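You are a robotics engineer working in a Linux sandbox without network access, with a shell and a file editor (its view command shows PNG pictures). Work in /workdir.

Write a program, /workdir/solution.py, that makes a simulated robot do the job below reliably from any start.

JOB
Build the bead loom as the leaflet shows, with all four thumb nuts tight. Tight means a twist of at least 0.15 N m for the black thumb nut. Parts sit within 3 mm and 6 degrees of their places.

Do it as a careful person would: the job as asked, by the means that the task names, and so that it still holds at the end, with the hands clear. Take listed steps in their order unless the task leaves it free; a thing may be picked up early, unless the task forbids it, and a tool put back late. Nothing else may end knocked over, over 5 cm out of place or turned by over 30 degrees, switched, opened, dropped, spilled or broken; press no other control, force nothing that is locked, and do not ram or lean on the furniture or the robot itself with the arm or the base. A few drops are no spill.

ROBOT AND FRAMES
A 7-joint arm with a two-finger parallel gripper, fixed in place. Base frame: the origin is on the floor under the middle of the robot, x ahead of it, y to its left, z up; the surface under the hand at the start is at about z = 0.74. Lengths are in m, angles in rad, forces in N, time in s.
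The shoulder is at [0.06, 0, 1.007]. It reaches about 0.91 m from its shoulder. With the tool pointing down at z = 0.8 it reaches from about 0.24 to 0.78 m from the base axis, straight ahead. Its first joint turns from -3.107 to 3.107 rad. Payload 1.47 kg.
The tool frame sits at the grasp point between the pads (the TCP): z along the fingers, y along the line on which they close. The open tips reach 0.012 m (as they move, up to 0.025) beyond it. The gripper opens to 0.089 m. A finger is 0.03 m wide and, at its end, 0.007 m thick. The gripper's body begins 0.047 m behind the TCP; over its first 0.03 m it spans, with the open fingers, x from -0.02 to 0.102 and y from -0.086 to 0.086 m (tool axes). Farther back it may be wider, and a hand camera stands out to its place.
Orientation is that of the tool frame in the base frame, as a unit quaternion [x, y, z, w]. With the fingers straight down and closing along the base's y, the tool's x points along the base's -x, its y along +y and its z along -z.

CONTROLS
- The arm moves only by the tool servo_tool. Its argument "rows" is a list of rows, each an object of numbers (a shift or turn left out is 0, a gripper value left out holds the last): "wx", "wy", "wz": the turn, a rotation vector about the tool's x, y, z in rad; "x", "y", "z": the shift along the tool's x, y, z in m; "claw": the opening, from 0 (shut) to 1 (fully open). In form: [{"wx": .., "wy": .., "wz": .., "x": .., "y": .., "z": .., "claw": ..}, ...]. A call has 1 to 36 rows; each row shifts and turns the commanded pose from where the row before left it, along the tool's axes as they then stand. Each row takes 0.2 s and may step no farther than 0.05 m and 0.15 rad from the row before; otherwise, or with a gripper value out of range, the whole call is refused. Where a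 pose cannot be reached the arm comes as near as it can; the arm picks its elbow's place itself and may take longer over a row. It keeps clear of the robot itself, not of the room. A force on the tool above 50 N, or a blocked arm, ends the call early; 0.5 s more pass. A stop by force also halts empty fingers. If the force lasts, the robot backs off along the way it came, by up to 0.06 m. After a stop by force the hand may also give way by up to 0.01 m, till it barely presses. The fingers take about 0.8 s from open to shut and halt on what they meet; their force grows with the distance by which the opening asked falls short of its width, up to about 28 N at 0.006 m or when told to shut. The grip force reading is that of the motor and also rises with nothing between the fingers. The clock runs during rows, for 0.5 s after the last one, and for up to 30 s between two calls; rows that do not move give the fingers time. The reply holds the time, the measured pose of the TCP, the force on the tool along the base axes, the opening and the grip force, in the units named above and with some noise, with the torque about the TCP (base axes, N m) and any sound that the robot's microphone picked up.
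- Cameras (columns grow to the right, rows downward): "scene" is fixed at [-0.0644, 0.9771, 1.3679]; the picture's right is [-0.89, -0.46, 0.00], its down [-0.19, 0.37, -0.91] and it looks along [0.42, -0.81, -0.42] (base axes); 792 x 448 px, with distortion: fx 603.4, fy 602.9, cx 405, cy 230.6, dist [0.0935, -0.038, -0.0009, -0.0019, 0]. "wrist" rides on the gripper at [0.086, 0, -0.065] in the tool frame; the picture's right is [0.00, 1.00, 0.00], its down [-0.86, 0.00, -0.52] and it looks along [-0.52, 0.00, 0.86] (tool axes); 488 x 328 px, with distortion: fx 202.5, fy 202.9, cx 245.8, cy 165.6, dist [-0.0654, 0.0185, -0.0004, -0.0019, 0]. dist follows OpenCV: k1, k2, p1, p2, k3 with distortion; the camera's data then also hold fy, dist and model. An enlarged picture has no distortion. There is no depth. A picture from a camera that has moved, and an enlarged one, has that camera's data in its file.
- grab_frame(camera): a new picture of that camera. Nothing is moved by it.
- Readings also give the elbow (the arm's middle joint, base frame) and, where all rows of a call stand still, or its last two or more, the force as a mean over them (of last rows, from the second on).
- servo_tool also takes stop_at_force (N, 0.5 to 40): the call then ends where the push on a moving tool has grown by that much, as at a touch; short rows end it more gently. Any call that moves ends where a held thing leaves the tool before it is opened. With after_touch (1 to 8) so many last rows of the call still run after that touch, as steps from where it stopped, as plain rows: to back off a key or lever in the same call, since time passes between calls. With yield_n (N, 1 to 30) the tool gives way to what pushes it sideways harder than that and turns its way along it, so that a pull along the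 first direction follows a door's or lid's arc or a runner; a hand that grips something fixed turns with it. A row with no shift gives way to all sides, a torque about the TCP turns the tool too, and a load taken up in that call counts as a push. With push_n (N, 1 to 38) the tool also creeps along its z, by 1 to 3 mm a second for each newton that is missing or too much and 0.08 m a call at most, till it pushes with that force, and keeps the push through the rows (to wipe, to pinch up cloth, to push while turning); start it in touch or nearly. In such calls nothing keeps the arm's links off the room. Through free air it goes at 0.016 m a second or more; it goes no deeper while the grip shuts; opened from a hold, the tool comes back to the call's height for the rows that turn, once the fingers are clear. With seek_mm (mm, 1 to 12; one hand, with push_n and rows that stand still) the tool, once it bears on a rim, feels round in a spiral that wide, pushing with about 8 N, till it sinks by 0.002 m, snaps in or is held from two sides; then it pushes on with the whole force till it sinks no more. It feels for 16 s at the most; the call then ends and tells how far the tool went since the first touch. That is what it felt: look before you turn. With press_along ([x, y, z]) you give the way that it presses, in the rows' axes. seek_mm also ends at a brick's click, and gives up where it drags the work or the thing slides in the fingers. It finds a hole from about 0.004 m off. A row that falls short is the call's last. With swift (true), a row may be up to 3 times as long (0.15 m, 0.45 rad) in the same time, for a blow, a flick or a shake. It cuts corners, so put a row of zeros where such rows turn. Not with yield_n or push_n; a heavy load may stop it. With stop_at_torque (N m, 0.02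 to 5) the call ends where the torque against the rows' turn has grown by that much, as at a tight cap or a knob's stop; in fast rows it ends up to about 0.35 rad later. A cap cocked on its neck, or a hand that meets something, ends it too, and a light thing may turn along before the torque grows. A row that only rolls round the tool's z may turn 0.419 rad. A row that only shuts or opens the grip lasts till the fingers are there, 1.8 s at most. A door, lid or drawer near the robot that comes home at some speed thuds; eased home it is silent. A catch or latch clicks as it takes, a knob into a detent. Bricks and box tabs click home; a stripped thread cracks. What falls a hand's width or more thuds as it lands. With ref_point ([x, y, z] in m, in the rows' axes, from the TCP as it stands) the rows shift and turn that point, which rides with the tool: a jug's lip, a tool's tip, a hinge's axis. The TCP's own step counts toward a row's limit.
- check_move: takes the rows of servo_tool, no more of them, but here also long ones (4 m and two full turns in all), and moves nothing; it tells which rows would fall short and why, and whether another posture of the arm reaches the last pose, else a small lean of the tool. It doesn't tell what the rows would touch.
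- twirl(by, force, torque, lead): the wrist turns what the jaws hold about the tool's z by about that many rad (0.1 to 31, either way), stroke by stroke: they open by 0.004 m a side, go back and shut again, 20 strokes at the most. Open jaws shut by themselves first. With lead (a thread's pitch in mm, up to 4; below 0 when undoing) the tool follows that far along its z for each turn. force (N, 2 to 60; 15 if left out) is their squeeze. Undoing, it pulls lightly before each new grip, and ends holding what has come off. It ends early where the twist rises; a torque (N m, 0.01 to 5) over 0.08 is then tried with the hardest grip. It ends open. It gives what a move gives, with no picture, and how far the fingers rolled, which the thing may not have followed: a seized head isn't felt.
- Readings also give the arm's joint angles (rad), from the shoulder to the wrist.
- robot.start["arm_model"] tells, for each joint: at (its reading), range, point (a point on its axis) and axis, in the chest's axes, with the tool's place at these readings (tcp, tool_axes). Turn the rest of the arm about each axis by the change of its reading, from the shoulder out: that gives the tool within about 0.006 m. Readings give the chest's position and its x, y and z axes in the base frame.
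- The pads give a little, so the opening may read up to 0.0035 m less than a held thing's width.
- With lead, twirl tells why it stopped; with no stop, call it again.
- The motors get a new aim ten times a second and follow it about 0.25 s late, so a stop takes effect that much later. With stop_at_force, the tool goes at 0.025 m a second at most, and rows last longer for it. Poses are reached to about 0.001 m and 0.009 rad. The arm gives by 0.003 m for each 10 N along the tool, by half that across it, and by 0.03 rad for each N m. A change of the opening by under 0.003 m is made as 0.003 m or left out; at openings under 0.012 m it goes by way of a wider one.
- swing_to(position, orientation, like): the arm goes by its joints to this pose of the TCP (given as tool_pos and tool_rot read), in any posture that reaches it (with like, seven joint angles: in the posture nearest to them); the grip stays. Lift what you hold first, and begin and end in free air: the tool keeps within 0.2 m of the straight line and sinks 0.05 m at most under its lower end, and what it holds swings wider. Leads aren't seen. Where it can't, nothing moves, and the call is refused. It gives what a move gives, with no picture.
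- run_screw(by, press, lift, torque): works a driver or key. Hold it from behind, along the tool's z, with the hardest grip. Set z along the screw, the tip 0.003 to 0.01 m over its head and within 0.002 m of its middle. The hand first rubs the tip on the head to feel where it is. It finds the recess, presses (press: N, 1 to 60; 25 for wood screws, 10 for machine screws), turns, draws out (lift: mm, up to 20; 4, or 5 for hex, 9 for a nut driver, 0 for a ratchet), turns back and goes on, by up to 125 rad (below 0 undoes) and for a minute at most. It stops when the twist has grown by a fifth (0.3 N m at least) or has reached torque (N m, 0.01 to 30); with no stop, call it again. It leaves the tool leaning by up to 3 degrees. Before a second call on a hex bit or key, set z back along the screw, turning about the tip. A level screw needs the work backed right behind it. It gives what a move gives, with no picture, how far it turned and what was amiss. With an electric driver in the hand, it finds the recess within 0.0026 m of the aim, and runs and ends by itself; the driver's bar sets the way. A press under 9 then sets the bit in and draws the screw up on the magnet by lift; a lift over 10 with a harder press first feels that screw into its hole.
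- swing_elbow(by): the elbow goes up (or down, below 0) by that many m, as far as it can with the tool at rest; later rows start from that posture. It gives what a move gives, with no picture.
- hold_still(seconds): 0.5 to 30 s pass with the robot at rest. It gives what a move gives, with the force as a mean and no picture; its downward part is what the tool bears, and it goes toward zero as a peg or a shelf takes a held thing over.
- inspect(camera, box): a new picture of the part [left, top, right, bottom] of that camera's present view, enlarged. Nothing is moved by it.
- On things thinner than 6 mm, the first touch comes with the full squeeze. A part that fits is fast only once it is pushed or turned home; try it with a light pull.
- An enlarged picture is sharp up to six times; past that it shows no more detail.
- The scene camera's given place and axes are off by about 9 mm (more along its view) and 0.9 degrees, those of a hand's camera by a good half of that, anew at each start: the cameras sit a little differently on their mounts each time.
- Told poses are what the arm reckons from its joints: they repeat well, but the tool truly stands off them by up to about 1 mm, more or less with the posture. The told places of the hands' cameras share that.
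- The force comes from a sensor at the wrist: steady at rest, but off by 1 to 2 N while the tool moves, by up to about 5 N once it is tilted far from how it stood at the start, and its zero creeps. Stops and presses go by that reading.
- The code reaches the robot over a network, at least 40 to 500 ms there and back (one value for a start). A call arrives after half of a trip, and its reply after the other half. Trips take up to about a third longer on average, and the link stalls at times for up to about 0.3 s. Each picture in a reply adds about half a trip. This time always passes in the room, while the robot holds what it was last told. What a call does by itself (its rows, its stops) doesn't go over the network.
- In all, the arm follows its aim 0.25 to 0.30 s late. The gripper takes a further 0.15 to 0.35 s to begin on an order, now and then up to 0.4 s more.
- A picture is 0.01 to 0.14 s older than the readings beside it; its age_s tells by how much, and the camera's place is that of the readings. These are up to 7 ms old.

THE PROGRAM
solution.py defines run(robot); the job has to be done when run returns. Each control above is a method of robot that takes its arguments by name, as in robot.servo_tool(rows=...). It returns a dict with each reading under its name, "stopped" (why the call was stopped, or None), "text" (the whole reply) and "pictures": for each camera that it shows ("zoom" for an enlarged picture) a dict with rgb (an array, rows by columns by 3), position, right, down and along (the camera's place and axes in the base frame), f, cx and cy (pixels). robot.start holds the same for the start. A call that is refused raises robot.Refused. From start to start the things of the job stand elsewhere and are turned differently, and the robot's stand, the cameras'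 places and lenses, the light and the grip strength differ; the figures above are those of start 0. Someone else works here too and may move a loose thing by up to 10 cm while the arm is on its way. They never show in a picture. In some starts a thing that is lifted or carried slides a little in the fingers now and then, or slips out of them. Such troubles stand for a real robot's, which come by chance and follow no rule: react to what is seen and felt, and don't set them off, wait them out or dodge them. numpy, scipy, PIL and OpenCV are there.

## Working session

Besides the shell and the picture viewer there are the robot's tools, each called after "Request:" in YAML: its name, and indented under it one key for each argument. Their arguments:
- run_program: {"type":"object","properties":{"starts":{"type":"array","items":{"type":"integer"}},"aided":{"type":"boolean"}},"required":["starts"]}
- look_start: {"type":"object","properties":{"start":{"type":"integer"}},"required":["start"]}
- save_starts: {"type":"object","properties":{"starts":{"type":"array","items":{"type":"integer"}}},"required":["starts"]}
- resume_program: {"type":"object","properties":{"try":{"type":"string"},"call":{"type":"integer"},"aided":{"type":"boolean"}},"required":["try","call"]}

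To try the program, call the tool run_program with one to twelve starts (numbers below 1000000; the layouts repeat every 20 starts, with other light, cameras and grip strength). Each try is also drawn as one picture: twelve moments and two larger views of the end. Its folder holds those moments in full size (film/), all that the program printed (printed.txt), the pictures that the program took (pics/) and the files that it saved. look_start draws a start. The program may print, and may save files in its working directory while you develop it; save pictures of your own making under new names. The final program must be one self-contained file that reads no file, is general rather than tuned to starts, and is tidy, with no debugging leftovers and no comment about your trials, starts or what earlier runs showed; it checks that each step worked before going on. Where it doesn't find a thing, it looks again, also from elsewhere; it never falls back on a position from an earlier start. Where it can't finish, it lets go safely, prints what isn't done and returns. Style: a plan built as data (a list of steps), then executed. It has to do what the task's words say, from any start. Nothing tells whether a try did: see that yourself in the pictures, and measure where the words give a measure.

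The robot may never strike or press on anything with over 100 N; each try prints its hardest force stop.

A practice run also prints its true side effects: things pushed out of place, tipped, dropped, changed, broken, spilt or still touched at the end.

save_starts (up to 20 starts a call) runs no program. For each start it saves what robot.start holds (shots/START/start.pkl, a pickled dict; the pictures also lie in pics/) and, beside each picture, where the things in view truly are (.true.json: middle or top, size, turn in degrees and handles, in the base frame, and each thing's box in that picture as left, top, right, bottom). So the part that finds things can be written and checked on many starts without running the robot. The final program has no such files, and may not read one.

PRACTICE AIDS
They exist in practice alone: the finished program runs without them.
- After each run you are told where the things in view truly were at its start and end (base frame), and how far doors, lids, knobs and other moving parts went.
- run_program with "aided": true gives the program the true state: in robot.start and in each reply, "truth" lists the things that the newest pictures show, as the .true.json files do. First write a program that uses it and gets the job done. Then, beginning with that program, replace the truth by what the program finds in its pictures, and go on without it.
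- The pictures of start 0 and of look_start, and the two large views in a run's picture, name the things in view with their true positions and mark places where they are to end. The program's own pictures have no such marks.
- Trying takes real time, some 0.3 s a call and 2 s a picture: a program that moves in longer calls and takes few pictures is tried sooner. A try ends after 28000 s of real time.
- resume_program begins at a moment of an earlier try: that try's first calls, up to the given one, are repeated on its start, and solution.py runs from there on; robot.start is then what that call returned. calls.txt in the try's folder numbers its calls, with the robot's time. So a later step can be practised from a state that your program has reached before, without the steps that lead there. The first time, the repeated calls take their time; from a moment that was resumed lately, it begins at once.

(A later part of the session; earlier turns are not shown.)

```bash
cd /workdir; cat src/b_vision.py src/b_things.py
```

```text
# ---------------------------------------------------------------- pictures

class View:
    """An undistorted picture, the camera's pose, and the things that stand between it and the room."""

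    def __init__(self, picture, mount=np.eye(4), screens=()):
        axes = np.array([picture["right"], picture["down"], picture["along"]]).T
        self.told = pose(picture["position"], Rotation.from_matrix(axes).as_matrix())
        self.camera = self.told @ mount
        self.focal, self.middle = picture["f"], np.array([picture["cx"], picture["cy"]])
        self.rgb, self.screens = picture["rgb"], screens
        self.size = np.array(self.rgb.shape[1::-1])
        self.image = cv2.GaussianBlur(np.sqrt(self.rgb.astype(np.float32) + 20), (0, 0), 0.8)

    @property
    def eye(self):
        return self.camera[:3, 3]

    @cached_property
    def hue(self):
        """Red and blue over green, as logarithms."""
        logs = 2 * np.log(self.image)
        return logs[..., [0, 2]] - logs[..., 1:2]

    @cached_property
    def edginess(self):
        """For each of eight directions, how clear an edge lies across it near each pixel (0 to 1)."""
        smooth = cv2.GaussianBlur(self.image, (0, 0), 0.7)
        dy, dx = np.gradient(smooth, axis=(0, 1)) / np.linalg.norm(smooth, axis=2, keepdims=True)
        a, b = (cv2.GaussianBlur(square.sum(2), (0, 0), 1.2) for square in (dx * dx - dy * dy, 2 * dx * dy))
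        power = np.hypot(a, b) + 1e-9
        maps = [np.maximum(a * np.cos(turn) + b * np.sin(turn), 0) / power for turn in np.arange(8) * np.pi / 4]
        return np.array([cv2.dilate(m ** 2 * power / (power + 0.015 ** 2), np.ones((3, 3))) for m in maps])

    def project(self, points):
        local = (points - self.eye) @ self.camera[:3, :3]
        return local[..., :2] / np.maximum(local[..., 2:], 1e-3) * self.focal + self.middle

    def pixels(self, points):
        """The rows and columns of these points, kept within the picture."""
        pixels = np.clip(self.project(points) + 0.5, 0, self.size - 1).astype(int)
        return pixels[..., 1], pixels[..., 0]

    def frames(self, pixels):
        return np.all((pixels > 3) & (pixels < self.size - 4), axis=-1)

    def shows(self, points, others=()):
        """Which points are in the picture and behind neither the hand nor the other things."""
        shown = self.frames(self.project(points))
        for thing, margin in [(s, 2 * MM) for s in self.screens] + [(o, -MM) for o in others]:
            back = inv(thing.pose)
            shown[shown] = ~thing.shape.hides(apply(back, points[shown]), apply(back, self.eye), margin)
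        return shown

    def outline(self, shape, T):
        """Points on the shape's visible edges, and the edges' normals in the picture."""
        points, tangents = shape.outline(apply(inv(T), self.eye))
        points = apply(T, points)
        along = unit(self.project(points + 1e-4 * tangents @ T[:3, :3].T) - self.project(points))
        return points, np.c_[-along[:, 1], along[:, 0]]

    def match(self, shape, T, reach, others):
        """Seeks the edges within reach pixels of where the pose T puts them. Offsets are nan where there is none."""
        points, normals = self.outline(shape, T)
        shown = self.shows(points, others)
        points, normals = points[shown], normals[shown]
        if not len(points):
            return points, normals, np.zeros(0)
        steps, along = np.arange(-reach - 2, reach + 3), np.c_[normals[:, 1], -normals[:, 0]]
        across = self.project(points)[:, None] + steps[:, None] * normals[:, None]
        profile = sum(cv2.remap(self.image, (across + side * along[:, None]).astype(np.float32), None,
                                cv2.INTER_LINEAR, borderMode=cv2.BORDER_REPLICATE) for side in (-1.5, 0, 1.5))
        slope = (np.linalg.norm(profile[:, 2:] - profile[:, :-2], axis=2)
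                 / np.linalg.norm(profile, axis=2).mean(1, keepdims=True))
        before, here, after = slope[:, :-2], slope[:, 1:-1], slope[:, 2:]
        merit = (here >= before) * (here > after) * here * np.exp(-0.5 * (steps[2:-2] / (0.6 * reach)) ** 2)
        best = np.arange(len(points)), merit.argmax(1)
        offsets = steps[2:-2][best[1]] + (0.5 * (before - after) / np.minimum(before - 2 * here + after, -1e-9))[best]
        return points, normals, np.where((merit[best] > 0) & (here[best] > 0.025), offsets, np.nan)

    def gradients(self, points, normals):
        """How many pixels each point moves along its normal for each metre that it moves in the room."""
        local = (points - self.eye) @ self.camera[:3, :3]
        inward = -(normals * local[:, :2]).sum(1) / local[:, 2]
        return np.c_[normals, inward] * (self.focal / local[:, 2:]) @ self.camera[:3, :3].T


def fit(shape, T, views, spread, others=(), reaches=(10, 6, 4, 3, 2), pivot=None, calibrate=False):
    """Draws the pose T onto the edges in the views; returns it and the share of its edges that were found.

    spread: how far T may be off along and about the axes of the pivot (by default upright, at the shape's middle).
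    With calibrate, the camera's place on its mount is fitted too, and the views are corrected.
    """
    spread = np.r_[spread, [8 * MM] * 3 + [0.015] * 3 if calibrate else [1e-9] * 6]
    pivot = pose(apply(T, shape.middle)) if pivot is None else pivot
    axes, moved, share = pivot[:3, :3], np.zeros(12), 0.0
    for reach in reaches:
        rows, offsets = [np.zeros((0, 12))], [np.zeros(0)]
        for view in views:
            points, normals, found = view.match(shape, T, reach, others)
            pull, camera = view.gradients(points, normals), view.camera[:3, :3]
            rows.append(np.hstack([pull @ axes, np.cross(points - pivot[:3, 3], pull) @ axes,
                                   -pull @ camera, -np.cross(points - view.eye, pull) @ camera]))
            offsets.append(found)
        rows, offsets = np.vstack(rows), np.concatenate(offsets)
        found = ~np.isnan(offsets)
        if found.sum() < 12:
            return T, 0.0
        leeway = np.maximum(1.0, 0.4 * MM * np.linalg.norm(rows[found, :3], axis=1))
        rows, offsets, step = rows[found] * spread, offsets[found], np.zeros(12)
        for scale in np.array([4, 2, 1.4, 1, 1]) * max(0.6, reach / 4):
            weighted = rows.T * min(1, 40 / len(rows)) ** 0.5 / (1 + ((offsets - rows @ step) / scale) ** 2)
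            step = np.linalg.solve(weighted @ rows + np.eye(12), weighted @ offsets - moved)
        share = np.sum(abs(offsets - rows @ step) < leeway) / len(found)
        moved += step
        step *= spread
        T = pivot @ pose(step[:3], step[3:6]) @ inv(pivot) @ T
        if calibrate:
            for view in views:
                view.camera = view.camera @ pose(step[6:9], step[9:])
    return T, share


def best_fit(shape, guesses, views, spread, others=(), pivot=None, enough=0.8):
    """The best of the fits from these guesses; the search ends at one that is good enough."""
    best = guesses[0], 0.0
    for guess in guesses:
        best = max(best, fit(shape, guess, views, spread, others, pivot=pivot), key=lambda found: found[1])
        if best[1] > enough:
            break
    return best


def likeness(kind, T, views, shifts=np.zeros((1, 3)), others=()):
    """How well the views show this kind of thing at T, moved by each of the shifts (0 to 1)."""
    edges, hues = [], []
    for view in views:
        points, normals = view.outline(kind.shape, T)
        shown = np.flatnonzero(view.shows(points, others))
        if len(shown) < min(0.4 * len(points), 0.25 / kind.shape.spacing):
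            continue
        shown = shown[::len(shown) // 70 + 1]
        direction = np.round(np.arctan2(normals[shown, 1], normals[shown, 0]) * 8 / np.pi).astype(int) % 8
        edges.append(view.edginess[direction[:, None], *view.pixels(points[shown, None] + shifts)])
        hue = view.hue[view.pixels(apply(T, kind.shape.core)[:, None] + shifts)]
        hues.append(np.exp(-0.5 * ((hue[:, :, None] - kind.hues) ** 2).sum(-1).min(-1) / 0.25 ** 2))
    if not edges:
        return np.zeros(len(shifts))
    return np.vstack(edges).mean(0) * (0.2 + 0.8 * np.vstack(hues).mean(0))


def scan(kind, stances, spot, views, step):
    """The likeness and the pose of the best of the stances within six steps of the spot."""
    shifts, best = grid(6 * step, step), (0.0, shifted(stances[0], spot))
    for stance in stances:
        scores = likeness(kind, shifted(stance, spot), views, shifts)
        if scores.max() > best[0]:
            best = scores.max(), shifted(stance, spot + shifts[scores.argmax()])
    return best


# ---------------------------------------------------------------- the things and the plan

TABLE = 0.74
FELT = 5 * MM
BED_TOP = 18 * MM
QUARTER = np.pi / 2
ENDS = (-1, 1)
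CORNERS = [(end, side) for end in ENDS for side in ENDS]
SPINS = [flat(0, 0, 0, angle) for angle in np.arange(24) * np.pi / 12]


@dataclass(eq=False)
class Kind:
    """A sort of thing.

    hues: see View.hue. rests: how it can rest, from the handiest way to the worst, each as a turn and the yaw after
    which it looks the same. turns: the poses in which it is the same thing. pinches: frames (y along the jaws'
    travel) with the width there, in mm. bites: how far the fingertips may go past such a frame, in mm.
    berth: its place in a tray, if it has one.
    """
    name: str
    shape: Shape
    hues: list = ()
    rests: list = field(default_factory=lambda: [(0 * X, np.pi)])
    turns: list = field(default_factory=lambda: [np.eye(4)])
    pinches: list = ()
    bites: tuple = ()
    berth: np.ndarray = None

    def resting(self, turn):
        """Its pose when it rests on the origin, turned like this."""
        T = pose(turn=turn) @ pose(-self.shape.middle)
        return shifted(T, -apply(T, self.shape.skin)[:, 2].min() * Z)

    def stances(self, step, any_rest=False):
        """Its poses at rest on the origin, turned in steps that move its ends by about one and a half steps."""
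        return [flat(0, 0, 0, yaw) @ self.resting(turn) for turn, period in self.rests[:None if any_rest else 1]
                for yaw in np.linspace(0, period, int(period * self.shape.radius / (1.7 * step)) + 1, endpoint=False)]


def at_mm(x, y, z, yaw=0.0):
    return flat(x * MM, y * MM, z * MM, yaw)


def from_above(height, yaw=0.0, y=0):
    return at_mm(0, y, height, yaw) @ pose(turn=np.pi * X)


def with_flip(turns, height):
    return turns + [from_above(height) @ T for T in turns]


BED = Kind("bed", Shape(
    blocks=[(-170, 170, -70, 70, 0, 18)], rods=[(148 * end, 40 * side, 10, 66.5, 3) for end, side in CORNERS],
    holes=[(35 * end, 50, 18, 4.1) for end in ENDS],
    slots=[(95 * end - 4.25, 95 * end + 4.25, -45.25, 45.25, 18) for end in ENDS]
    + [(141 * end - 17.4, 141 * end + 17.4, 40 * side - 9.4, 40 * side + 9.4, 18) for end, side in CORNERS],
    spacing=4), [(0.42, -0.46)])
TRAY = Shape(blocks=[(-132.5, 132.5, -97.5, 97.5, 0, 5), (75, 105, -85, 85, 0, 17)]
             + [(135 * end - 2.5, 135 * end + 2.5, -102.5, 102.5, 0, 16) for end in ENDS]
             + [(-137.5, 137.5, 100 * side - 2.5, 100 * side + 2.5, 0, 16) for side in ENDS],
             fuzz=[(7, 33, 20, 60, 0, 9)], slots=[(-132.4, 132.4, -97.4, 97.4, 5)], spacing=6)
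TRAYS = [Kind("green tray", TRAY, [(-0.45, -0.45)]), Kind("blue tray", TRAY, [(-0.15, 0.32)])]
LEAFLET = Kind("leaflet", Shape(blocks=[(0, 1, -210, 210, 0, 297)], spacing=10), [(0.08, -0.1)])

POST = Kind("post", Shape(blocks=[(-2.4, 17, -9, 9, 0, 45), (-17, -11.6, -9, 9, 0, 45), (-17, 17, -9, 9, 0, 28.6)],
                          holes=[(7, 0, z, 3.75) for z in (0, 45)], spacing=2), [(0.27, -0.28)],
            rests=[(QUARTER * turn, 2 * np.pi) for turn in (0 * X, Y, -Y, X, -X, 2 * X)],
            pinches=[(from_above(z, yaw), width) for z in (33, 12) for yaw, width in ((0, 18), (QUARTER, 34))],
            bites=(12, 6, 0, -5))
ROLLER = Kind("roller", Shape(rods=[(0, 0, -29.4, 29.4, 10.45), (0, 0, -51.5, 51.5, 3.95)], spacing=2), [(0.2, -0.35)],
              rests=[(QUARTER * Y, np.pi)], turns=with_flip(SPINS[:1], 0),
              pinches=[(pose(turn=QUARTER * Y), 20.9)], bites=(5, 2, 0))
NUT = Kind("thumb nut", Shape(rods=[(0, 0, 0, 15, 12), (0, 0, 0, 3, 16), (0, 0, 0, 16, 11)],
                              holes=[(0, 0, z, 3.7) for z in (0, 16)], spacing=2), [(0.02, -0.08)],
           rests=[(0 * X, 0), (1.89 * Y, 2 * np.pi), (np.pi * X, 0)], turns=SPINS,
           pinches=[(from_above(10), 24), (from_above(2), 32)], bites=(5, 2, -1))
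COMB = Kind("comb", Shape(blocks=[(-3.9, 3.9, -44.9, 44.9, 0, 52.3)], fuzz=[(-3, 3, -43, 43, 52, 58)]),
            [(0.64, -0.15), (0.42, -0.1)], turns=SPINS[::12],
            rests=[(0 * X, np.pi), (QUARTER * X, 2 * np.pi), (QUARTER * Y, 2 * np.pi)],
            pinches=[(from_above(46, QUARTER, y), 7.8) for y in (0, -20, 20, -35, 35)]
            + [(at_mm(0, y, 29) @ pose(turn=QUARTER * X), 58) for y in (0, -30, 30)],
            bites=(12, 8, 5, 2), berth=at_mm(90, 25, 7))
PIN = Kind("pin", Shape(rods=[(0, 0, 1, 54, 4), (0, 0, 0, 55, 3)], spacing=2), [(0.3, -0.35), (0.33, -0.7)],
           rests=[(0 * X, 0), (QUARTER * Y, np.pi)], turns=with_flip(SPINS, 55),
           pinches=[(from_above(44), 8)], bites=(14, 8, 2.5, 0, -3), berth=at_mm(90, -60, 7))
REEL = Kind("reel", Shape(rods=[(0, 0, 0, 30, 13), (0, 0, 0, 3, 15), (0, 0, 27, 30, 15)],
                          holes=[(0, 0, z, 4.65) for z in (0, 30)], spacing=2), [(0.17, -0.25), (0.5, -0.25)],
            rests=[(0 * X, 0), (QUARTER * Y, np.pi)], turns=with_flip(SPINS, 30),
            pinches=[(from_above(z), 30) for z in (15, 26)], bites=(10, 5, 0))


@dataclass(eq=False)
class Step:
    """One part to fit.

    seat: its pose on the bed. rims: the heights above the seat at which it meets a guide, and thread: the height
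    from which it is screwed down, in mm. push: in N. red: a reel's colour.
    """
    name: str
    kind: Kind
    seat: np.ndarray
    rims: tuple
    push: float = 8.0
    thread: float = 0.0
    red: bool = False


@dataclass(eq=False)
class Thing:
    """Something in the room; a part that has been fitted knows its step."""
    kind: Kind
    pose: np.ndarray
    step: Step = None
    red: bool = False

    @property
    def shape(self):
        return self.kind.shape

    @property
    def middle(self):
        return apply(self.pose, self.shape.middle)

    @property
    def skin(self):
        return apply(self.pose, self.shape.skin)


NUT_TORQUE = 0.25
PLAN = [
    *(Step(f"post {i}", POST, at_mm(141 * end, 40 * side, 12, np.pi * (end < 0)), (55, 6))
      for i, (end, side) in enumerate(CORNERS, 1)),
    *(Step(f"roller {i}", ROLLER, at_mm(134 * end, 0, 44.6, QUARTER) @ pose(turn=QUARTER * Y), (23, 16), push=5)
      for i, end in enumerate(ENDS, 1)),
    *(Step(f"thumb nut {i}", NUT, at_mm(148 * end, 40 * side, 57), (10,), push=6, thread=5.5)
      for i, (end, side) in enumerate(CORNERS, 1)),
    *(Step(f"comb {i}", COMB, at_mm(95 * end, 0, 8), (10,), push=15) for i, end in enumerate(ENDS, 1)),
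    *(Step(f"pin {i}", PIN, at_mm(35 * end, 50, 8), (10,), push=15) for i, end in enumerate(ENDS, 1)),
    Step("red reel", REEL, at_mm(-35, 50, 18), (45,), push=5, red=True),
    Step("white reel", REEL, at_mm(35, 50, 18), (45,), push=5),
]
```

```bash
cd /workdir; cat src/c_arm.py src/d_plan.py
```

```text
# ---------------------------------------------------------------- the arm

FULL_OPENING = 0.089
CAMERA_OUTWARD = np.diag([1.0, -1.0, -1.0])


class Arm:
    """Moves the tool to poses in the base frame and keeps the latest readings."""

    def __init__(self, robot):
        self.robot = robot
        self.model = {key: np.array(value) for key, value in robot.start["arm_model"].items()}
        self.chest = pose(robot.start["chest position"], np.array(robot.start["chest axes"]).T)
        self.shoulder = apply(self.chest, self.model["point"][0])
        self.read(robot.start)
        self.aim = self.pose

    def read(self, reply):
        self.reply = reply  #dev
        self.pose = pose(reply["tool_pos"], Rotation.from_quat(reply["tool_rot"]).as_matrix())
        self.opening = reply["opening"]
        self.joints = np.array(reply["joint angles"])
        return reply["stopped"]

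    def forward(self, joints):
        """The tool's pose at these joint angles, and its Jacobian."""
        T, points, axes = self.chest, [], []
        for point, axis, angle in zip(self.model["point"], self.model["axis"], joints - self.model["at"]):
            points.append(apply(T, point))
            axes.append(T[:3, :3] @ axis)
            step = pose(turn=axis * angle)
            T = T @ shifted(step, point - step[:3, :3] @ point)
        T = T @ pose(self.model["tcp"], self.model["tool_axes"].T)
        return T, np.hstack([np.cross(axes, T[:3, 3] - points), axes]).T

    def posture(self, T, twist=0.0):
        """Joint angles that reach T with the elbow up and the upper arm twisted like this, or None."""
        bearing, _, _, _, _, roll = self.polar(T)
        joints = np.array([bearing, 0.3, twist, 1.7, 0.0, 1.1, roll])
        free = [0, 1, 3, 4, 5, 6]
        for _ in range(14):
            now, jacobian = self.forward(joints)
            error = np.r_[T[:3, 3] - now[:3, 3], rotvec(T @ inv(now))]
            if norm(error) < 1e-3:
                low, high = self.model["range"].T
                return joints if np.all((joints > low + 0.05) & (joints < high - 0.05)) else None
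            J = jacobian[:, free]
            step = np.linalg.solve(J.T @ J + 1e-5 * np.eye(6), J.T @ error)
            joints[free] += step * min(1, 0.6 / norm(step))
        return None

    def bearing(self, points):
        return np.arctan2(points[..., 1] - self.shoulder[1], points[..., 0] - self.shoulder[0])

    def roll(self, T):
        """How far the camera is turned from pointing away from the robot, for one pose or many."""
        return wrap(self.bearing(T[..., :3, 3]) - np.arctan2(T[..., 1, 0] + T[..., 0, 1], T[..., 0, 0] - T[..., 1, 1]))

    def polar(self, T, roll_near=0.0):
        """T as bearing, reach and height about the shoulder, lean of the tool (two numbers) and roll."""
        bearing = self.bearing(T[:3, 3])
        lean = turn_between(-Z, (flat(0, 0, 0, -bearing) @ T)[:3, 2])
        return np.array([bearing, norm((T[:3, 3] - self.shoulder)[:2]), T[2, 3], *lean[:2],
                         roll_near + wrap(self.roll(T) - roll_near)])

    def from_polar(self, values):
        bearing, reach, height, lean_x, lean_y, roll = values
        return (flat(*self.shoulder[:2], 0, bearing) @ pose((reach, 0, height), (lean_x, lean_y, 0))
                @ flat(0, 0, 0, -roll) @ pose(turn=CAMERA_OUTWARD))

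    def arc(self, a, b):
        """Poses between two polar ones, round the shoulder, which never wind up the wrist."""
        length = np.hypot(norm((b - a)[1:3]), abs(b[0] - a[0]) * max(a[1], b[1]))
        count = int(max(length / 0.045, norm(b[3:5] - a[3:5]) / 0.13, abs(b[5] - a[5]) / 0.13)) + 1
        return [self.from_polar(a + (b - a) * (i + 1) / count) for i in range(count)]

    def follow(self, path, step=0.048, opening=None, trust=0.25, **options):
        """Goes through the poses of path in straight rows; returns why it stopped early, or None.

        trust: how much of the error that is left at the end the next move makes up for.
        """
        poses = [self.aim]
        for T in path:
            start = poses[-1]
            shift, turn = T[:3, 3] - start[:3, 3], rotvec(inv(start) @ T)
            count = int(max(norm(shift) / step, norm(turn) / 0.148)) + 1
            poses += [shifted(start @ pose(turn=turn * i / count), shift * i / count) for i in range(1, count + 1)]
        poses.append(poses[-1])
        for first in range(0, len(poses) - 1, 36):
            part = poses[first:first + 37]
            rows = [self.row(inv(a) @ b, opening) for a, b in zip(part, part[1:])]
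            stopped = self.read(self.robot.servo_tool(rows=rows, **options))
            error = inv(part[-1]) @ self.pose
            if stopped or norm(error[:3, 3]) > 6 * MM:
                self.aim = self.pose
                return stopped or "the arm fell short"
        self.aim = poses[-1] @ pose(trust * error[:3, 3], trust * rotvec(error))
        return None

    @staticmethod
    def row(step, opening):
        row = dict(zip(("x", "y", "z", "wx", "wy", "wz"), map(float, (*step[:3, 3], *rotvec(step)))))
        if opening is not None:
            row["claw"] = float(np.clip(opening / FULL_OPENING, 0, 1))
        return row

    def grip(self, opening):
        self.read(self.robot.servo_tool(rows=[{"claw": float(np.clip(opening / FULL_OPENING, 0, 1))}]))

    def press(self, force, **options):
        """Pushes straight down."""
        down = (-self.pose[2, :3]).tolist()
        self.read(self.robot.servo_tool(rows=[{"z": 0.0}] * 4, push_n=force, press_along=down, **options))
        self.aim = self.pose

    def screw(self, torque):
        """Turns the held nut down its thread; returns why that ended, or None."""
        stopped = self.read(self.robot.twirl(by=31, force=15, torque=torque, lead=1.0))
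        self.aim = self.pose
        return stopped

    def swing(self, T, joints):
        self.read(self.robot.swing_to(position=T[:3, 3].tolist(), like=joints.tolist(),
                                      orientation=Rotation.from_matrix(T[:3, :3]).as_quat().tolist()))
        self.aim = T if norm(self.pose[:3, 3] - T[:3, 3]) < 2 * MM else self.pose

    def square_up(self):
        """Brings the elbow, which drifts aside in long moves, back over the arm in small steps."""
        twist = self.joints[2]
        for rest in np.linspace(twist, 0, int(abs(twist) / 0.45 + 0.4) + 1)[1:]:
            joints = self.posture(self.aim, rest)
            if joints is not None and abs(joints - self.joints).max() < 1.0:
                self.swing(self.aim, joints)


# ---------------------------------------------------------------- choosing grips and viewpoints

CAMERA = np.array([0.086, 0, -0.065])
HEADROOM = 16 * MM


def clearance(hand, T, things, most=8 * MM):
    """The least distance from the hand at T to the things and to the table, up to most."""
    corners = apply(T, hand.corners)
    low, high = hand.corners.min(0) - most, hand.corners.max(0) + most
    gap = min(most, corners[:, 2].min() - TABLE)
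    for thing in things:
        if norm((thing.middle - T[:3, 3])[:2]) < thing.shape.radius + 0.3:
            skin = apply(inv(T) @ thing.pose, thing.shape.skin)
            skin = skin[np.all((skin > low) & (skin < high), axis=1)]
            if len(skin):
                gap = min(gap, hand.gap(skin).min(), thing.shape.gap(apply(inv(thing.pose), corners)).min())
    return gap


def safe_height(things):
    """A height that clears everything but the leaflet."""
    return max(thing.skin[:, 2].max() for thing in things if thing.kind is not LEAFLET) + HEADROOM


def lifted(T, points, height):
    """The tool's pose T, raised if need be until these points of its frame are at that height."""
    return shifted(T, max(0.0, height - apply(T, points)[:, 2].min()) * Z)


@dataclass(eq=False)
class Grip:
    """The tool's pose in a part's frame, the part's width there, and a cost that grows as the hold gets poorer."""
    kind: Kind
    pose: np.ndarray
    width: float
    cost: float

    @cached_property
    def skin(self):
        return apply(inv(self.pose), self.kind.shape.skin)

    @cached_property
    def fits(self):
        return hand_shape(self.width).gap(self.skin).min() > -0.3 * MM


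@cache
def grips(kind):
    found = []
    for (frame, width), tilt, aside, bite in itertools.product(kind.pinches, range(-180, 180, 10), (0, -10, 10), kind.bites):
        width, tip = width * MM, tip_reach(width * MM)
        G = frame @ pose(turn=np.radians(tilt) * Y) @ pose((aside * MM, 0, bite * MM - tip))
        skin = apply(inv(G), kind.shape.skin)
        touched = skin[(abs(skin[:, 1]) > width / 2 - 0.3 * MM) & (abs(skin[:, 0]) < 0.015) & (skin[:, 2] < tip)]
        if len(touched) > 3:
            depth, extent = tip - touched[:, 2].min(), norm(np.ptp(touched[:, ::2], axis=0))
            off_centre = abs(apply(inv(G), kind.shape.middle)[0] - touched[:, 0].mean())
            cost = 0.006 / (depth + MM) + 0.004 / (extent + MM) + 8 * width + 15 * off_centre + abs(aside) / 20
            found += [Grip(kind, G @ flat(0, 0, 0, flip), width, cost) for flip in (0, np.pi)]
    return found


@dataclass(eq=False)
class Stand:
    """One end of a move: the part's pose, the hand's opening round it, and the cost of being there."""
    pose: np.ndarray
    opening: float
    cost: float


@dataclass(eq=False)
class Move:
    grip: Grip
    pick: Stand
    place: Stand

    @property
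    def cost(self):
        return self.grip.cost + self.pick.cost + self.place.cost


class Planner:
    """Finds grips and viewpoints that the arm can reach without touching anything."""

    def __init__(self, arm):
        self.arm = arm

    def reachable(self, T, spare=6 * MM):
        return self.arm.posture(shifted(T, spare * unit((T[:3, 3] - self.arm.shoulder) * (1, 1, 0)))) is not None

    def strains(self, kind, poses, level=False):
        """How awkward each grip (rows) is with the part at each of the poses (columns)."""
        tools = np.array(poses) @ np.array([grip.pose for grip in grips(kind)])[:, None]
        widths = np.array([[grip.width] for grip in grips(kind)])
        lean, roll = np.arccos(np.clip(-tools[..., 2, 2], -1, 1)), abs(self.arm.roll(tools))
        up = tools[..., 2, :]
        tips = up[..., 3] + tip_reach(widths) * up[..., 2] - 0.015 * abs(up[..., 0]) - (widths / 2 + 0.009) * abs(up[..., 1])
        floor = apply(poses[0], kind.shape.skin)[:, 2].min()
        possible = (lean < (0.04 if level else 1.45)) & (roll < 2.6) & (tips > floor + MM)
        return np.where(possible, (lean / 0.4) ** 2 + lean + (roll / 2) ** 4 + roll / 20, np.inf)

    def stand(self, grip, poses, strains, things, margins, bound):
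        """The cheapest way to have the hand round a part at one of the poses, if there is one under the bound."""
        best, height = None, safe_height(things)
        for index in np.argsort(strains)[:16]:
            if strains[index] >= bound:
                break
            tool, found = poses[index] @ grip.pose, None
            shut = clearance(hand_shape(grip.width), tool, things)
            for margin in margins if shut > 1.2 * MM else ():
                opening = grip.width + 2 * margin * MM
                gap = min(shut, clearance(hand_shape(opening), tool, things))
                cost = strains[index] + (margins[0] - margin) / 6 + (max(0.0, 6 * MM - gap) / (3.5 * MM)) ** 2
                if gap > 1.2 * MM and cost < (found.cost if found else bound):
                    found = Stand(poses[index], opening, cost)
            above = lifted(tool, np.vstack([hand_shape(grip.width).corners, grip.skin]), height)
            if found and self.reachable(above, 2 * MM) and self.reachable(tool):
                best, bound = found, found.cost
        return best

    def transfer(self, part, ends, things, level=False):
        """The cheapest move that takes the part to one of the ends, or None."""
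        kind, best = part.kind, None
        starts = [part.pose @ turn for turn in kind.turns]
        picks, places = self.strains(kind, starts), self.strains(kind, ends, level)
        least = np.array([grip.cost for grip in grips(kind)]) + picks.min(1) + places.min(1)
        for index in np.argsort(least)[:400]:
            grip, bound = grips(kind)[index], best.cost - 0.1 if best else 40.0
            if least[index] >= bound:
                break
            if grip.fits:
                pick = self.stand(grip, starts, picks[index], things, (7, 4, 2.5), bound - grip.cost - places[index].min())
                place = pick and self.stand(grip, ends, places[index], things, (4, 2), bound - grip.cost - pick.cost)
                best = Move(grip, pick, place) if place else best
        return best

    def viewpoint(self, target, things, roll, slant, distance=0.29, load=()):
        """A tool pose from which the camera sees the target, as near as may be to this roll and slant."""
        hand, bearing = hand_shape(FULL_OPENING), self.arm.bearing(target)
        for turn, less in sorted(itertools.product((1, 0.7, 0.4, 0), np.arange(0, 1.2, 0.15)),
                                 key=lambda change: change[1] - change[0]):
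            side = flat(*target, bearing - roll * turn) @ pose(turn=(slant - less) * Y)
            T = side @ pose(distance * Z, -0.33 * Y) @ pose(turn=CAMERA_OUTWARD) @ pose(-CAMERA)
            T = lifted(T, np.vstack([hand.corners, *load]), safe_height(things))
            if self.reachable(T) and clearance(hand, T, things, 0.03) > 0.015:
                return T
        return None

    def route(self, end, hand, points, things):
        """Poses up to end that keep the points of the tool's frame above the things and the hand off the leaflet."""
        start, height = self.arm.polar(self.arm.aim, self.arm.joints[6]), safe_height(things)
        leaflet = [thing for thing in things if thing.kind is LEAFLET]
        enough = min(clearance(hand, T, leaflet, 0.025) for T in (self.arm.aim, end)) - 3 * MM
        best = -np.inf, None
        for inward, upward in ((0, 0), (0.04, 0.02), (0.08, 0.04), (0.14, 0.06)):
            between = (start + self.arm.polar(end)) / 2 + (0, -inward, upward, 0, 0, 0)
            stops = [start, *[between] * (inward > 0), self.arm.polar(end)]
            path = [lifted(T, points, height - 2 * MM) for a, b in zip(stops, stops[1:]) for T in self.arm.arc(a, b)]
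            gap = min(clearance(hand, T, leaflet, 0.025) for T in path)
            if gap > enough and all(self.reachable(T, 0) for T in path[2:-1:3]):
                return path
            best = max(best, (gap, path), key=lambda entry: entry[0])
        return best[1]
```

```bash
cd /workdir; cat src/e_scene.py; cat dev/hooks.py
```

```text
# ---------------------------------------------------------------- what stands where

ON_TABLE = (0.01, 0.01, 0.8 * MM, 0.003, 0.003, 0.1)
AS_SEEN = (5 * MM, 5 * MM, 0.5 * MM, 0.003, 0.003, 0.2)
LEANING = (5 * MM, 5 * MM, 4 * MM, 0.15, 0.15, 0.2)
CERTAIN = 0.38


def best_scan(kind, stances, spots, views, step):
    return max((scan(kind, stances, spot, views, step) for spot in spots), key=lambda found: found[0])


def turned(T, angles):
    """T moved to the origin and turned about the vertical by each angle."""
    return [flat(0, 0, 0, angle) @ pose(turn=T[:3, :3]) for angle in angles]


def nearest_views(views, point, count):
    seeing = [view for view in views if view.shows(np.array([point, point + 0.015 * Z])).all()]
    return sorted(seeing, key=lambda view: norm(view.eye - point) / view.focal)[:count]


def misfit(part, seat):
    """How far a part is from the nearest of its equal poses at the seat: aside, above and turned."""
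    nearest = min((seat @ turn for turn in part.kind.turns), key=lambda T: norm(part.pose[:3, :3] - T[:3, :3]))
    shift = part.middle - apply(nearest, part.shape.middle)
    spins = len(part.shape.rods) > 0
    angle = norm(turn_between(part.pose[:3, 2], nearest[:3, 2]) if spins else rotvec(inv(nearest) @ part.pose))
    return norm(shift[:2]), shift[2], angle


class Scene:
    """The bed, the fixtures and the parts, as last seen."""

    def __init__(self):
        self.bed = self.leaflet = None
        self.trays, self.parts = [], []
        self.mount = np.eye(4)

    def things(self, *apart_from):
        return [thing for thing in (self.bed, self.leaflet, *self.trays, *self.parts) if thing not in apart_from]

    def around(self, point, *apart_from):
        return [t for t in self.things(*apart_from) if norm((t.middle - point)[:2]) < t.shape.radius + 0.1]

    def loose(self, kind):
        return [part for part in self.parts if part.kind is kind and part.step is None]

    def fitted(self):
        return [part for part in self.parts if part.step]

    def open_steps(self):
        return [step for step in PLAN if all(part.step is not step for part in self.parts)]

    def missing(self, kind):
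        return sum(step.kind is kind for step in self.open_steps()) - len(self.loose(kind))

    def seat(self, step):
        return self.bed.pose @ step.seat

    def set_bed(self, T):
        for part in self.fitted():
            part.pose = T @ inv(self.bed.pose) @ part.pose
        self.bed.pose = T

    def on_floor(self, point):
        """The place under this point on the table, a tray or the bed."""
        for thing, height in [(self.bed, BED_TOP)] + [(tray, FELT) for tray in self.trays]:
            if np.all(abs(apply(inv(thing.pose), point)[:2]) < thing.shape.blocks[0, :2, 1]):
                return np.r_[point[:2], thing.pose[2, 3] + height]
        return np.r_[point[:2], self.bed.pose[2, 3]]

    def frame(self):
        """Midway between the trays, with x away from the robot."""
        a, b = (tray.pose[:3, 3] for tray in self.trays)
        away = np.cross(Z, b - a)
        away *= np.sign(away @ (a + b))
        return flat(*(a + b) / 2, np.arctan2(away[1], away[0]))

    def area(self, spacing, beyond=0.0):
        """Spots all over the trays and the table between them, and so far beyond."""
        depth, width = 0.18 + beyond, norm((self.trays[0].pose - self.trays[1].pose)[:3, 3]) / 2 + 0.11 + beyond
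        return apply(self.frame(), [(x, y, 0) for x in spaced(-0.18, depth, spacing) for y in spaced(-width, width, spacing)])

    def free_spots(self, part):
        """Places to set a part down, on the felt or on the bed, the roomiest first."""
        spots = [spot for spot in map(self.on_floor, self.area(0.02)) if spot[2] > self.bed.pose[2, 3] + MM]
        room = np.full(len(spots), np.inf)
        for thing in self.things(part):
            skin = thing.skin[::3]
            for i, spot in enumerate(spots):
                room[i] = np.linalg.norm(skin[skin[:, 2] > spot[2] + 2 * MM] - spot, axis=1).min(initial=room[i])
        feet = [min(self.on_floor(spot + offset)[2] for offset in grid(0.03, 0.03)) > spot[2] - MM for spot in spots]
        chosen = []
        for i in np.argsort(-room):
            if feet[i] and room[i] > 0.035 and all(norm(spots[i] - spot) > 0.1 for spot in chosen):
                chosen.append(spots[i])
        return chosen

    # ------------------------------------------------------------ the fixtures

    def sketch(self, view):
        """Finds the bed, the trays and the leaflet roughly in one wide view; tells whether all were clear."""
        spots = [spot + TABLE * Z for spot in grid(1.0, 0.12) if 0.25 < norm(spot) < 0.85 and spot[0] > -0.2]
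        score, T = best_scan(BED, BED.stances(0.007), spots, [view], 0.01)
        self.bed, scores = Thing(BED, T), [score - 0.15]
        spots = [spot for spot in spots if 0.15 < norm(spot - T[:3, 3]) < 0.5]
        found = [best_scan(kind, kind.stances(0.014), spots, [view], 0.01) for kind in TRAYS]
        self.trays = [Thing(kind, T) for kind, (_, T) in zip(TRAYS, found)]
        behind = self.frame() @ pose(0.2 * X, np.pi / 6 * Y)
        found.append(best_scan(LEAFLET, turned(behind, np.arange(-7, 8) * 0.04), behind[:3, 3] + grid(0.08, 0.08),
                               [view], 0.007))
        self.leaflet = Thing(LEAFLET, found[-1][1])
        note("sketch", np.array(scores + [score for score, _ in found]))  #dev
        return min(scores + [score for score, _ in found]) > 0.2

    def refine(self, thing, views, steps, flips=(0,)):
        """Homes in on a large thing in finer and finer steps; returns the share of its edges that were found."""
        for step in steps:
            angles = [flip + i * 1.5 * step / thing.shape.radius for flip in flips for i in range(-4, 5)]
            _, thing.pose = scan(thing.kind, turned(thing.pose, angles), thing.pose[:3, 3], views, step)
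        thing.pose, share = fit(thing.shape, thing.pose, views, (0.01, 0.01, 1e-4, 1e-3, 1e-3, 0.03), reaches=(5, 3, 3))
        note("refine", thing.kind.name, _, share)  #dev
        return share

    def calibrate(self, views):
        """Fits the bed and the hand camera's place on its mount to views from many sides; tells whether it could."""
        best = 0.0, None, None
        for guess in grid(0.02, 0.02):
            for view in views:
                view.camera = view.told @ pose(turn=guess)
            bed = Thing(BED, self.bed.pose)
            self.refine(bed, nearest_views(views, bed.middle, 4), (0.012, 0.003))
            T, share = fit(BED.shape, bed.pose, views, ON_TABLE, reaches=(14, 10, 8, 5, 3, 2, 2), calibrate=True)
            best = max(best, (share, T, inv(views[0].told) @ views[0].camera), key=lambda entry: entry[0])
            if share > 0.75:
                break
        share, T, self.mount = best
        note("calibrated", share)  #dev
        if share < 0.55:
            return False
        for view in views:
            view.camera = view.told @ self.mount
        holes = Shape(holes=BED.shape.holes / MM, rods=[(0, 0, 0, 1, 1)])
        T = max((T, T @ flat(0, 0, 0, np.pi)), key=lambda T: fit(holes, T, views, [1e-6] * 6, reaches=(3,))[1])
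        for thing in (self.leaflet, *self.trays):
            thing.pose = shifted(thing.pose, T[:3, 3] - self.bed.pose[:3, 3])
        self.bed.pose = T
        self.refine(self.leaflet, views, (0.008, 0.003))
        for tray in self.trays:
            self.refine(tray, nearest_views(views, tray.middle, 3), (0.012, 0.003), (0, np.pi))
        return True

    def track_bed(self, view, near, others):
        """Follows the bed, which slides easily, in a close view round a point on it; tells whether it could."""
        pivot = pose(near)
        guesses = [pose(near + shift, yaw * Z) @ inv(pivot) @ self.bed.pose
                   for yaw in (0, -0.04, 0.04) for shift in grid(6 * MM, 6 * MM)]
        T, share = best_fit(BED.shape, guesses, [view], (3 * MM, 3 * MM, 0.4 * MM, 0.002, 0.002, 0.02), others, pivot, 0.72)
        note("   bed %.2f" % share, (apply(T @ inv(self.bed.pose), near) - near) / MM, np.degrees(rotvec(T @ inv(self.bed.pose))))  #dev
        if share > 0.55:
            self.set_bed(T)
        return share > 0.55

    def relocate_bed(self, views):
        """Finds the bed anew after it has been moved; tells whether it could."""
        stances = turned(self.bed.pose, np.arange(-12, 13) * 0.05)
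        bed = Thing(BED, best_scan(BED, stances, self.bed.pose[:3, 3] + grid(0.084, 0.084), views, 0.007)[1])
        self.refine(bed, views, (0.002,))
        T, share = fit(BED.shape, bed.pose, views, ON_TABLE, self.fitted())
        if share > 0.5:
            self.set_bed(T)
        return share > 0.5

    # ------------------------------------------------------------ the parts

    def examine(self, kind, T, views, spread=AS_SEEN, *apart_from):
        """Fits a part at rest near T; returns how sure that is, and the part."""
        middle = apply(T, kind.shape.middle)
        close, others = nearest_views(views, middle, 4), self.around(middle, *apart_from)
        T, share = fit(kind.shape, T, close, spread, others, (8, 5, 3, 2))
        part = Thing(kind, T)
        if kind is REEL:
            thread = part.skin[abs(kind.shape.skin[:, 2] - kind.shape.middle[2]) < 9 * MM]
            reds = [view.hue[view.pixels(thread[view.shows(thread, [part, *others])])][:, 0] for view in views]
            part.red = np.percentile(np.concatenate([*reds, [0.0]]), 85) > 0.3
        return share * likeness(kind, T, close, others=others)[0], part

    def detect(self, kind, views, spots, any_rest=False):
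        """Adds the missing parts of this kind that rest near the spots, or in a place that is made for them."""
        stances, guesses = kind.stances(3 * MM, any_rest), []
        for spot in map(self.on_floor, spots if any_rest or kind.berth is None else []):
            close = nearest_views(views, spot, 2)
            if close:
                guesses.append(scan(kind, stances, spot, close, 3 * MM))
        guesses.sort(key=lambda guess: -guess[0])
        examined = [self.examine(kind, T, views) for score, T in guesses[:20] if score > 0.3]
        if kind.berth is not None:
            berths = [self.examine(kind, tray.pose @ kind.berth, views) for tray in self.trays]
            examined += [(1.3 * score, part) for score, part in berths]
        if any_rest:
            places = [T for _, T in guesses[:20]] + [shifted(self.seat(step), height * MM * Z) for step in self.open_steps()
                                                     if step.kind is kind for height in (0, step.thread, *step.rims)]
            examined += [(0.9 * score, part) for score, part in (self.examine(kind, T, views, LEANING) for T in places)]
        note("detect", kind.name, np.round(sorted([s for s, _ in examined])[::-1][:14], 2))  #dev
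        for score, part in sorted(examined, key=lambda entry: -entry[0]):
            inside = apply(part.pose, kind.shape.core)
            taken = any(other.shape.gap(apply(inv(other.pose), inside)).min() < 0 for other in self.parts)
            if score > CERTAIN and not taken and self.missing(kind):
                self.parts.append(part)


# dev hooks
import time as _time
np.set_printoptions(precision=2, suppress=True, linewidth=200)
_LOG = open("log.txt", "w")
_IMS = []
def note(*a):
    print(*[np.round(x, 3) if isinstance(x, (float, np.floating)) else x for x in a], file=_LOG, flush=True)
def _overlay(v, bodies, others=()):
    im = v.rgb.copy()
    for b in bodies:
        P, n = v.outline(b.shape, b.pose); P = P[v.shows(P, [o for o in others if o is not b])]
        im[v.pixels(P)] = (0, 255, 255)
    return im
def show(tag, views, bodies, others=()):
    for v in views:
        _IMS.append(0)
        cv2.imwrite(f"v{len(_IMS):03d}_{tag}.jpg", _overlay(v, bodies, others)[..., ::-1], [cv2.IMWRITE_JPEG_QUALITY, 92])
def compare(job):
    tr = job.robot.start.get("truth")
    note("found", {k.name: len(job.scene.loose(k)) for k in (POST, ROLLER, NUT, COMB, PIN, REEL)}, [round(p.redness, 2) for p in job.scene.loose(REEL)])
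    if tr:
        note("errors", [round(min(norm((t.middle - x["centre"])[:2]) for t in job.scene.things()) / MM, 1) for x in tr])
def flush():
    _LOG.flush()
```

```bash
cd /workdir; cat src/f_job.py
```

```text
# ---------------------------------------------------------------- the job

BED_VIEWS = [(-0.3, -1.9, 0.25), (0.2, -1.3, 0.65), (0.0, 0.0, -0.25), (-0.2, 1.3, 0.65), (0.3, 1.9, 0.25)]
IN_HAND = (3 * MM, 1.5 * MM, 1.5 * MM, 0.01, 0.08, 0.01)


class Job:
    def __init__(self, robot):
        self.robot = robot
        self.arm = Arm(robot)
        self.planner = Planner(self.arm)
        self.scene = Scene()
        self.lens = View(robot.start["pictures"]["wrist"])
        self.lens.camera = inv(self.arm.pose) @ self.lens.told

    # ------------------------------------------------------------ looking

    def snap(self, points=None, zoom=1.55):
        """A picture by the hand's camera: enlarged round these points, or of the part above the fingers."""
        size = self.lens.size
        middle = size * (0.5, 0.0)
        if points is not None:
            pixels = self.lens.project(apply(inv(self.arm.pose), points))
            middle = (pixels.min(0) + pixels.max(0)) / 2
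            zoom = np.clip(min(size / (np.ptp(pixels, axis=0) + 30)), 1, zoom)
        corner = np.clip(middle - size / zoom / 2, 0, size - size / zoom)
        reply = self.robot.inspect(camera="wrist", box=[*map(float, corner), *map(float, corner + size / zoom)])
        fingers = Thing(Kind("hand", hand_shape(self.arm.opening, []), ()), self.arm.pose)
        return View(reply["pictures"]["zoom"], self.scene.mount, [fingers])

    def overview(self):
        height, width = self.robot.start["pictures"]["scene"]["rgb"].shape[:2]
        return View(self.robot.inspect(camera="scene", box=[0, 0, width, height])["pictures"]["zoom"])

    def look_at(self, target, roll=0.0, slant=0.15, distance=0.29):
        T = self.planner.viewpoint(target, distance, self.scene.things(), roll, slant)
        if T is None:
            note("no viewpoint", target, roll, slant)  #dev
            return []
        self.travel(T, FULL_OPENING)
        return [self.snap()]

    def survey(self):
        scene = self.scene
        if not scene.sketch(self.overview()):
            raise Unfinished("the bed, the trays or the leaflet cannot be made out")
        frame = scene.frame()
        away, left = frame[:3, 0], frame[:3, 1]
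        first, second = sorted(scene.trays, key=lambda tray: -tray.middle @ left)
        self.arm.swing(self.planner.viewpoint(first.middle + 0.05 * away, 0.29, scene.things(), 0.0, 0.15))
        views = [self.snap()] + self.look_at(first.middle - 0.06 * away)
        views += self.look_at(frame[:3, 3] - 0.09 * away + 0.09 * left)
        for shift, roll, slant in BED_VIEWS:
            views += self.look_at(scene.bed.middle + 0.2 * shift * left - 0.03 * Z, roll, slant)
        views += self.look_at(frame[:3, 3] - 0.09 * away - 0.09 * left)
        views += self.look_at(second.middle - 0.06 * away) + self.look_at(second.middle + 0.05 * away)
        if not scene.calibrate(views):
            raise Unfinished("the bed cannot be measured")
        note("mount", scene.mount[:3, 3] / MM, rotvec(scene.mount) / MM, "bed", scene.bed.pose[:3, 3])  #dev
        scene.find_fixtures(views)
        area = scene.work_area(0.036)
        for kind in (NUT, REEL, POST, ROLLER):
            spots = [spot for spot in area if kind is not ROLLER or scene.on_floor(spot)[2] > TABLE + 3 * MM]
            scene.detect(kind, views, spots, sum(step.kind is kind for step in PLAN))
        show("survey", views, scene.things())  #dev
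        compare(self)  #dev

    # ------------------------------------------------------------ moving

    def travel(self, T, opening=None):
        """Goes to T above everything that stands on the table."""
        hand = hand_shape(max(self.arm.opening, opening or 0))
        return self.arm.follow(self.planner.route(self.arm.aim, T, hand, [self.scene.leaflet]), opening=opening)

    def lower(self, T, slow_at=(), force=4.0):
        """Goes straight to T, in short rows near the given heights above it; tells whether it touched something."""
        start = self.arm.aim
        drop = start[2, 3] - T[2, 3]
        heights = [drop]
        while heights[-1] > 0:
            near = any(-3.5 * MM < heights[-1] - height < 7 * MM for height in slow_at)
            heights.append(max(0.0, heights[-1] - (1.5 if near else 5) * MM))
        return self.arm.follow([shifted(T, height * Z) for height in heights[1:]], stop_at_force=force)

    def rise(self, low_points):
        return self.arm.follow([lifted(self.arm.aim, low_points)], step=0.02)

    # ------------------------------------------------------------ one step

    def choose(self, step):
        """The loose part that is the easiest to fit, and how to take it there."""
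        scene, seat = self.scene, self.scene.bed.pose @ step.seat
        parts = sorted(scene.loose(step.kind), key=lambda part: norm(part.middle - seat[:3, 3]))
        if step.red is not None:
            parts = [(max if step.red else min)(parts, key=lambda part: part.redness)]
        best = None
        for part in parts:
            plan = self.planner.transfer(part.kind, part.pose, seat, scene.things(part), level=step.twist > 0)
            if plan and (best is None or plan[0] < best[1][0] - 0.5):
                best = part, plan
            if best and best[1][0] < 2.5:
                break
        if best is None:
            raise Unfinished(f"no way to take a {step.kind.name}")
        return best

    def pick(self, part, grip, reach):
        arm, scene = self.arm, self.scene
        hand = hand_shape(reach.opening)
        self.travel(lifted(reach.pose @ grip.pose, hand.corners), reach.opening)
        view = self.snap(apply(part.pose, part.shape.skin), 3)
        score, seen = scene.examine(part.kind, reach.pose, [view], part)
        note("pick", round(score, 2), (seen.pose - reach.pose)[:3, 3] / MM, "lean", arm.polar(arm.pose)[3:], "red", seen.redness)  #dev
        show("pick", [view], [seen])  #dev
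        if score < CERTAIN * 0.7:
            raise Unfinished("part not where it was")
        part.pose = seen.pose
        tool = part.pose @ grip.pose
        arm.follow([shifted(tool, (arm.aim[2, 3] - tool[2, 3] - 5 * MM) * Z)])
        touched = self.lower(tool)
        note("  down", touched, (arm.pose - tool)[:3, 3] / MM)  #dev
        arm.grip(0)
        note("  grip", arm.opening / MM, arm.reply["finger_force"], arm.force)  #dev
        held = inv(arm.pose) @ part.pose
        stopped = self.rise(np.vstack([hand.corners, apply(held, part.shape.skin)]))
        note("  lift", stopped, arm.opening / MM, arm.force)  #dev
        return held

    def sight(self, part, held, step, turn):
        """Sees the bed and the held part in one picture; returns the part's pose in the hand."""
        arm, scene = self.arm, self.scene
        skin = apply(arm.pose @ held, part.shape.skin)
        view = self.snap(np.vstack([skin, skin - (skin[:, 2].min() - TABLE - BED_TOP) * Z]), 2.3)
        T, share = fit(part.shape, arm.pose @ held, [view], IN_HAND, (), (10, 6, 4, 3, 2), arm.pose[:3, :3])
        change = inv(arm.pose) @ T @ inv(held)
        part.pose = T
        mounted = [p for p in scene.parts if p.step or p is part]
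        B, bed_share = fit(BED.shape, scene.bed.pose, [view], (3 * MM, 3 * MM, 0.8 * MM, 0.003, 0.003, 0.01), mounted,
                           (10, 6, 4, 3, 2))
        seat = scene.bed.pose @ step.seat  #dev
        note("  sight %.2f" % share, (inv(arm.pose) @ T - held)[:3, 3] / MM, np.degrees(rotvec(change)),  #dev
             "bed %.2f" % bed_share, arm.pose[:3, :3].T @ (B @ step.seat - seat)[:3, 3] / MM, np.degrees(rotvec(B @ inv(scene.bed.pose))))  #dev
        scene.set_bed(B)
        show("sight", [view], [part, scene.bed], mounted)  #dev
        return inv(arm.pose) @ T

    def insert(self, part, held, step, reach):
        arm, scene = self.arm, self.scene
        turn = inv(scene.bed.pose @ step.seat) @ reach.pose
        goal = lambda: scene.bed.pose @ step.seat @ turn @ inv(held)
        low = np.vstack([hand_shape(arm.opening).corners, apply(held, part.shape.skin)])
        stopped = self.travel(lifted(goal(), low))
        note("  carry", stopped, arm.opening / MM, "roll", arm.polar(arm.pose)[5], "joints", arm.joints)  #dev
        if stopped:
            raise Unfinished("dropped")
        held = self.sight(part, held, step, turn)
        arm.follow([shifted(goal(), (arm.aim[2, 3] - goal()[2, 3] - 2 * MM) * Z), shifted(goal(), (step.rims[0] + 8) * MM * Z)], step=0.015)
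        held = self.sight(part, held, step, turn)
        off = lambda: arm.pose[:3, :3].T @ (arm.pose @ held - goal() @ held)[:3, 3] / MM  #dev
        height = lambda: (arm.pose @ held - goal() @ held)[2, 3]
        arm.follow([shifted(goal(), (step.rims[0] + 5) * MM * Z)])
        note("  above", off())  #dev
        touched = self.lower(shifted(goal(), -6 * MM * Z), [(rim + 6) * MM for rim in (*step.rims, 0)])
        note("  touch", off(), arm.force, touched)  #dev
        for _ in range(2):
            if height() > 1.5 * MM and not step.twist:
                down = (arm.pose[:3, :3].T @ -Z).tolist()
                before = height()
                arm.follow([arm.aim] * 3, push_n=10, seek_mm=3, press_along=down)
                note("  seek", off(), arm.force, arm.reply["text"][-330:])  #dev
                if height() > before - 1.5 * MM:
                    break
        if step.twist:
            for _ in range(5):
                arm.read(self.robot.twirl(by=31, force=15, torque=step.twist, lead=1.0))
                note("  twirl", off(), arm.joints[6], arm.reply["text"])  #dev
                if "tight" in arm.reply["text"] or "twist" in arm.reply["text"]:
                    break
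            arm.aim = arm.pose
        arm.grip(reach.opening)
        part.pose, part.step = scene.bed.pose @ step.seat @ turn, step
        self.rise(hand_shape(reach.opening).corners - 0.02 * np.array([0, 0, -1]))
        view = self.snap(apply(part.pose, part.shape.skin), 3)
        T, share = fit(part.shape, part.pose, [view], [3 * MM] * 3 + [0.03] * 3, scene.things(part), (10, 6, 4, 3, 2))
        note("  result %.2f" % share, scene.bed.pose[:3, :3].T @ (T - part.pose)[:3, 3] / MM, np.degrees(rotvec(T @ inv(part.pose))))  #dev
        show("result", [view], [Thing(part.kind, T)])  #dev

    def carry_out(self, step):
        note("==", step.name, self.arm.reply["time_s"])  #dev
        part, (_, grip, pick, place) = self.choose(step)
        held = self.pick(part, grip, pick)
        self.insert(part, held, step, place)


def run(robot):
    job = Job(robot)
    try:
        job.survey()
        for step in PLAN:
            job.carry_out(step)
    except Unfinished as reason:
        print(reason)
    finally:  #dev
        flush()  #dev
```

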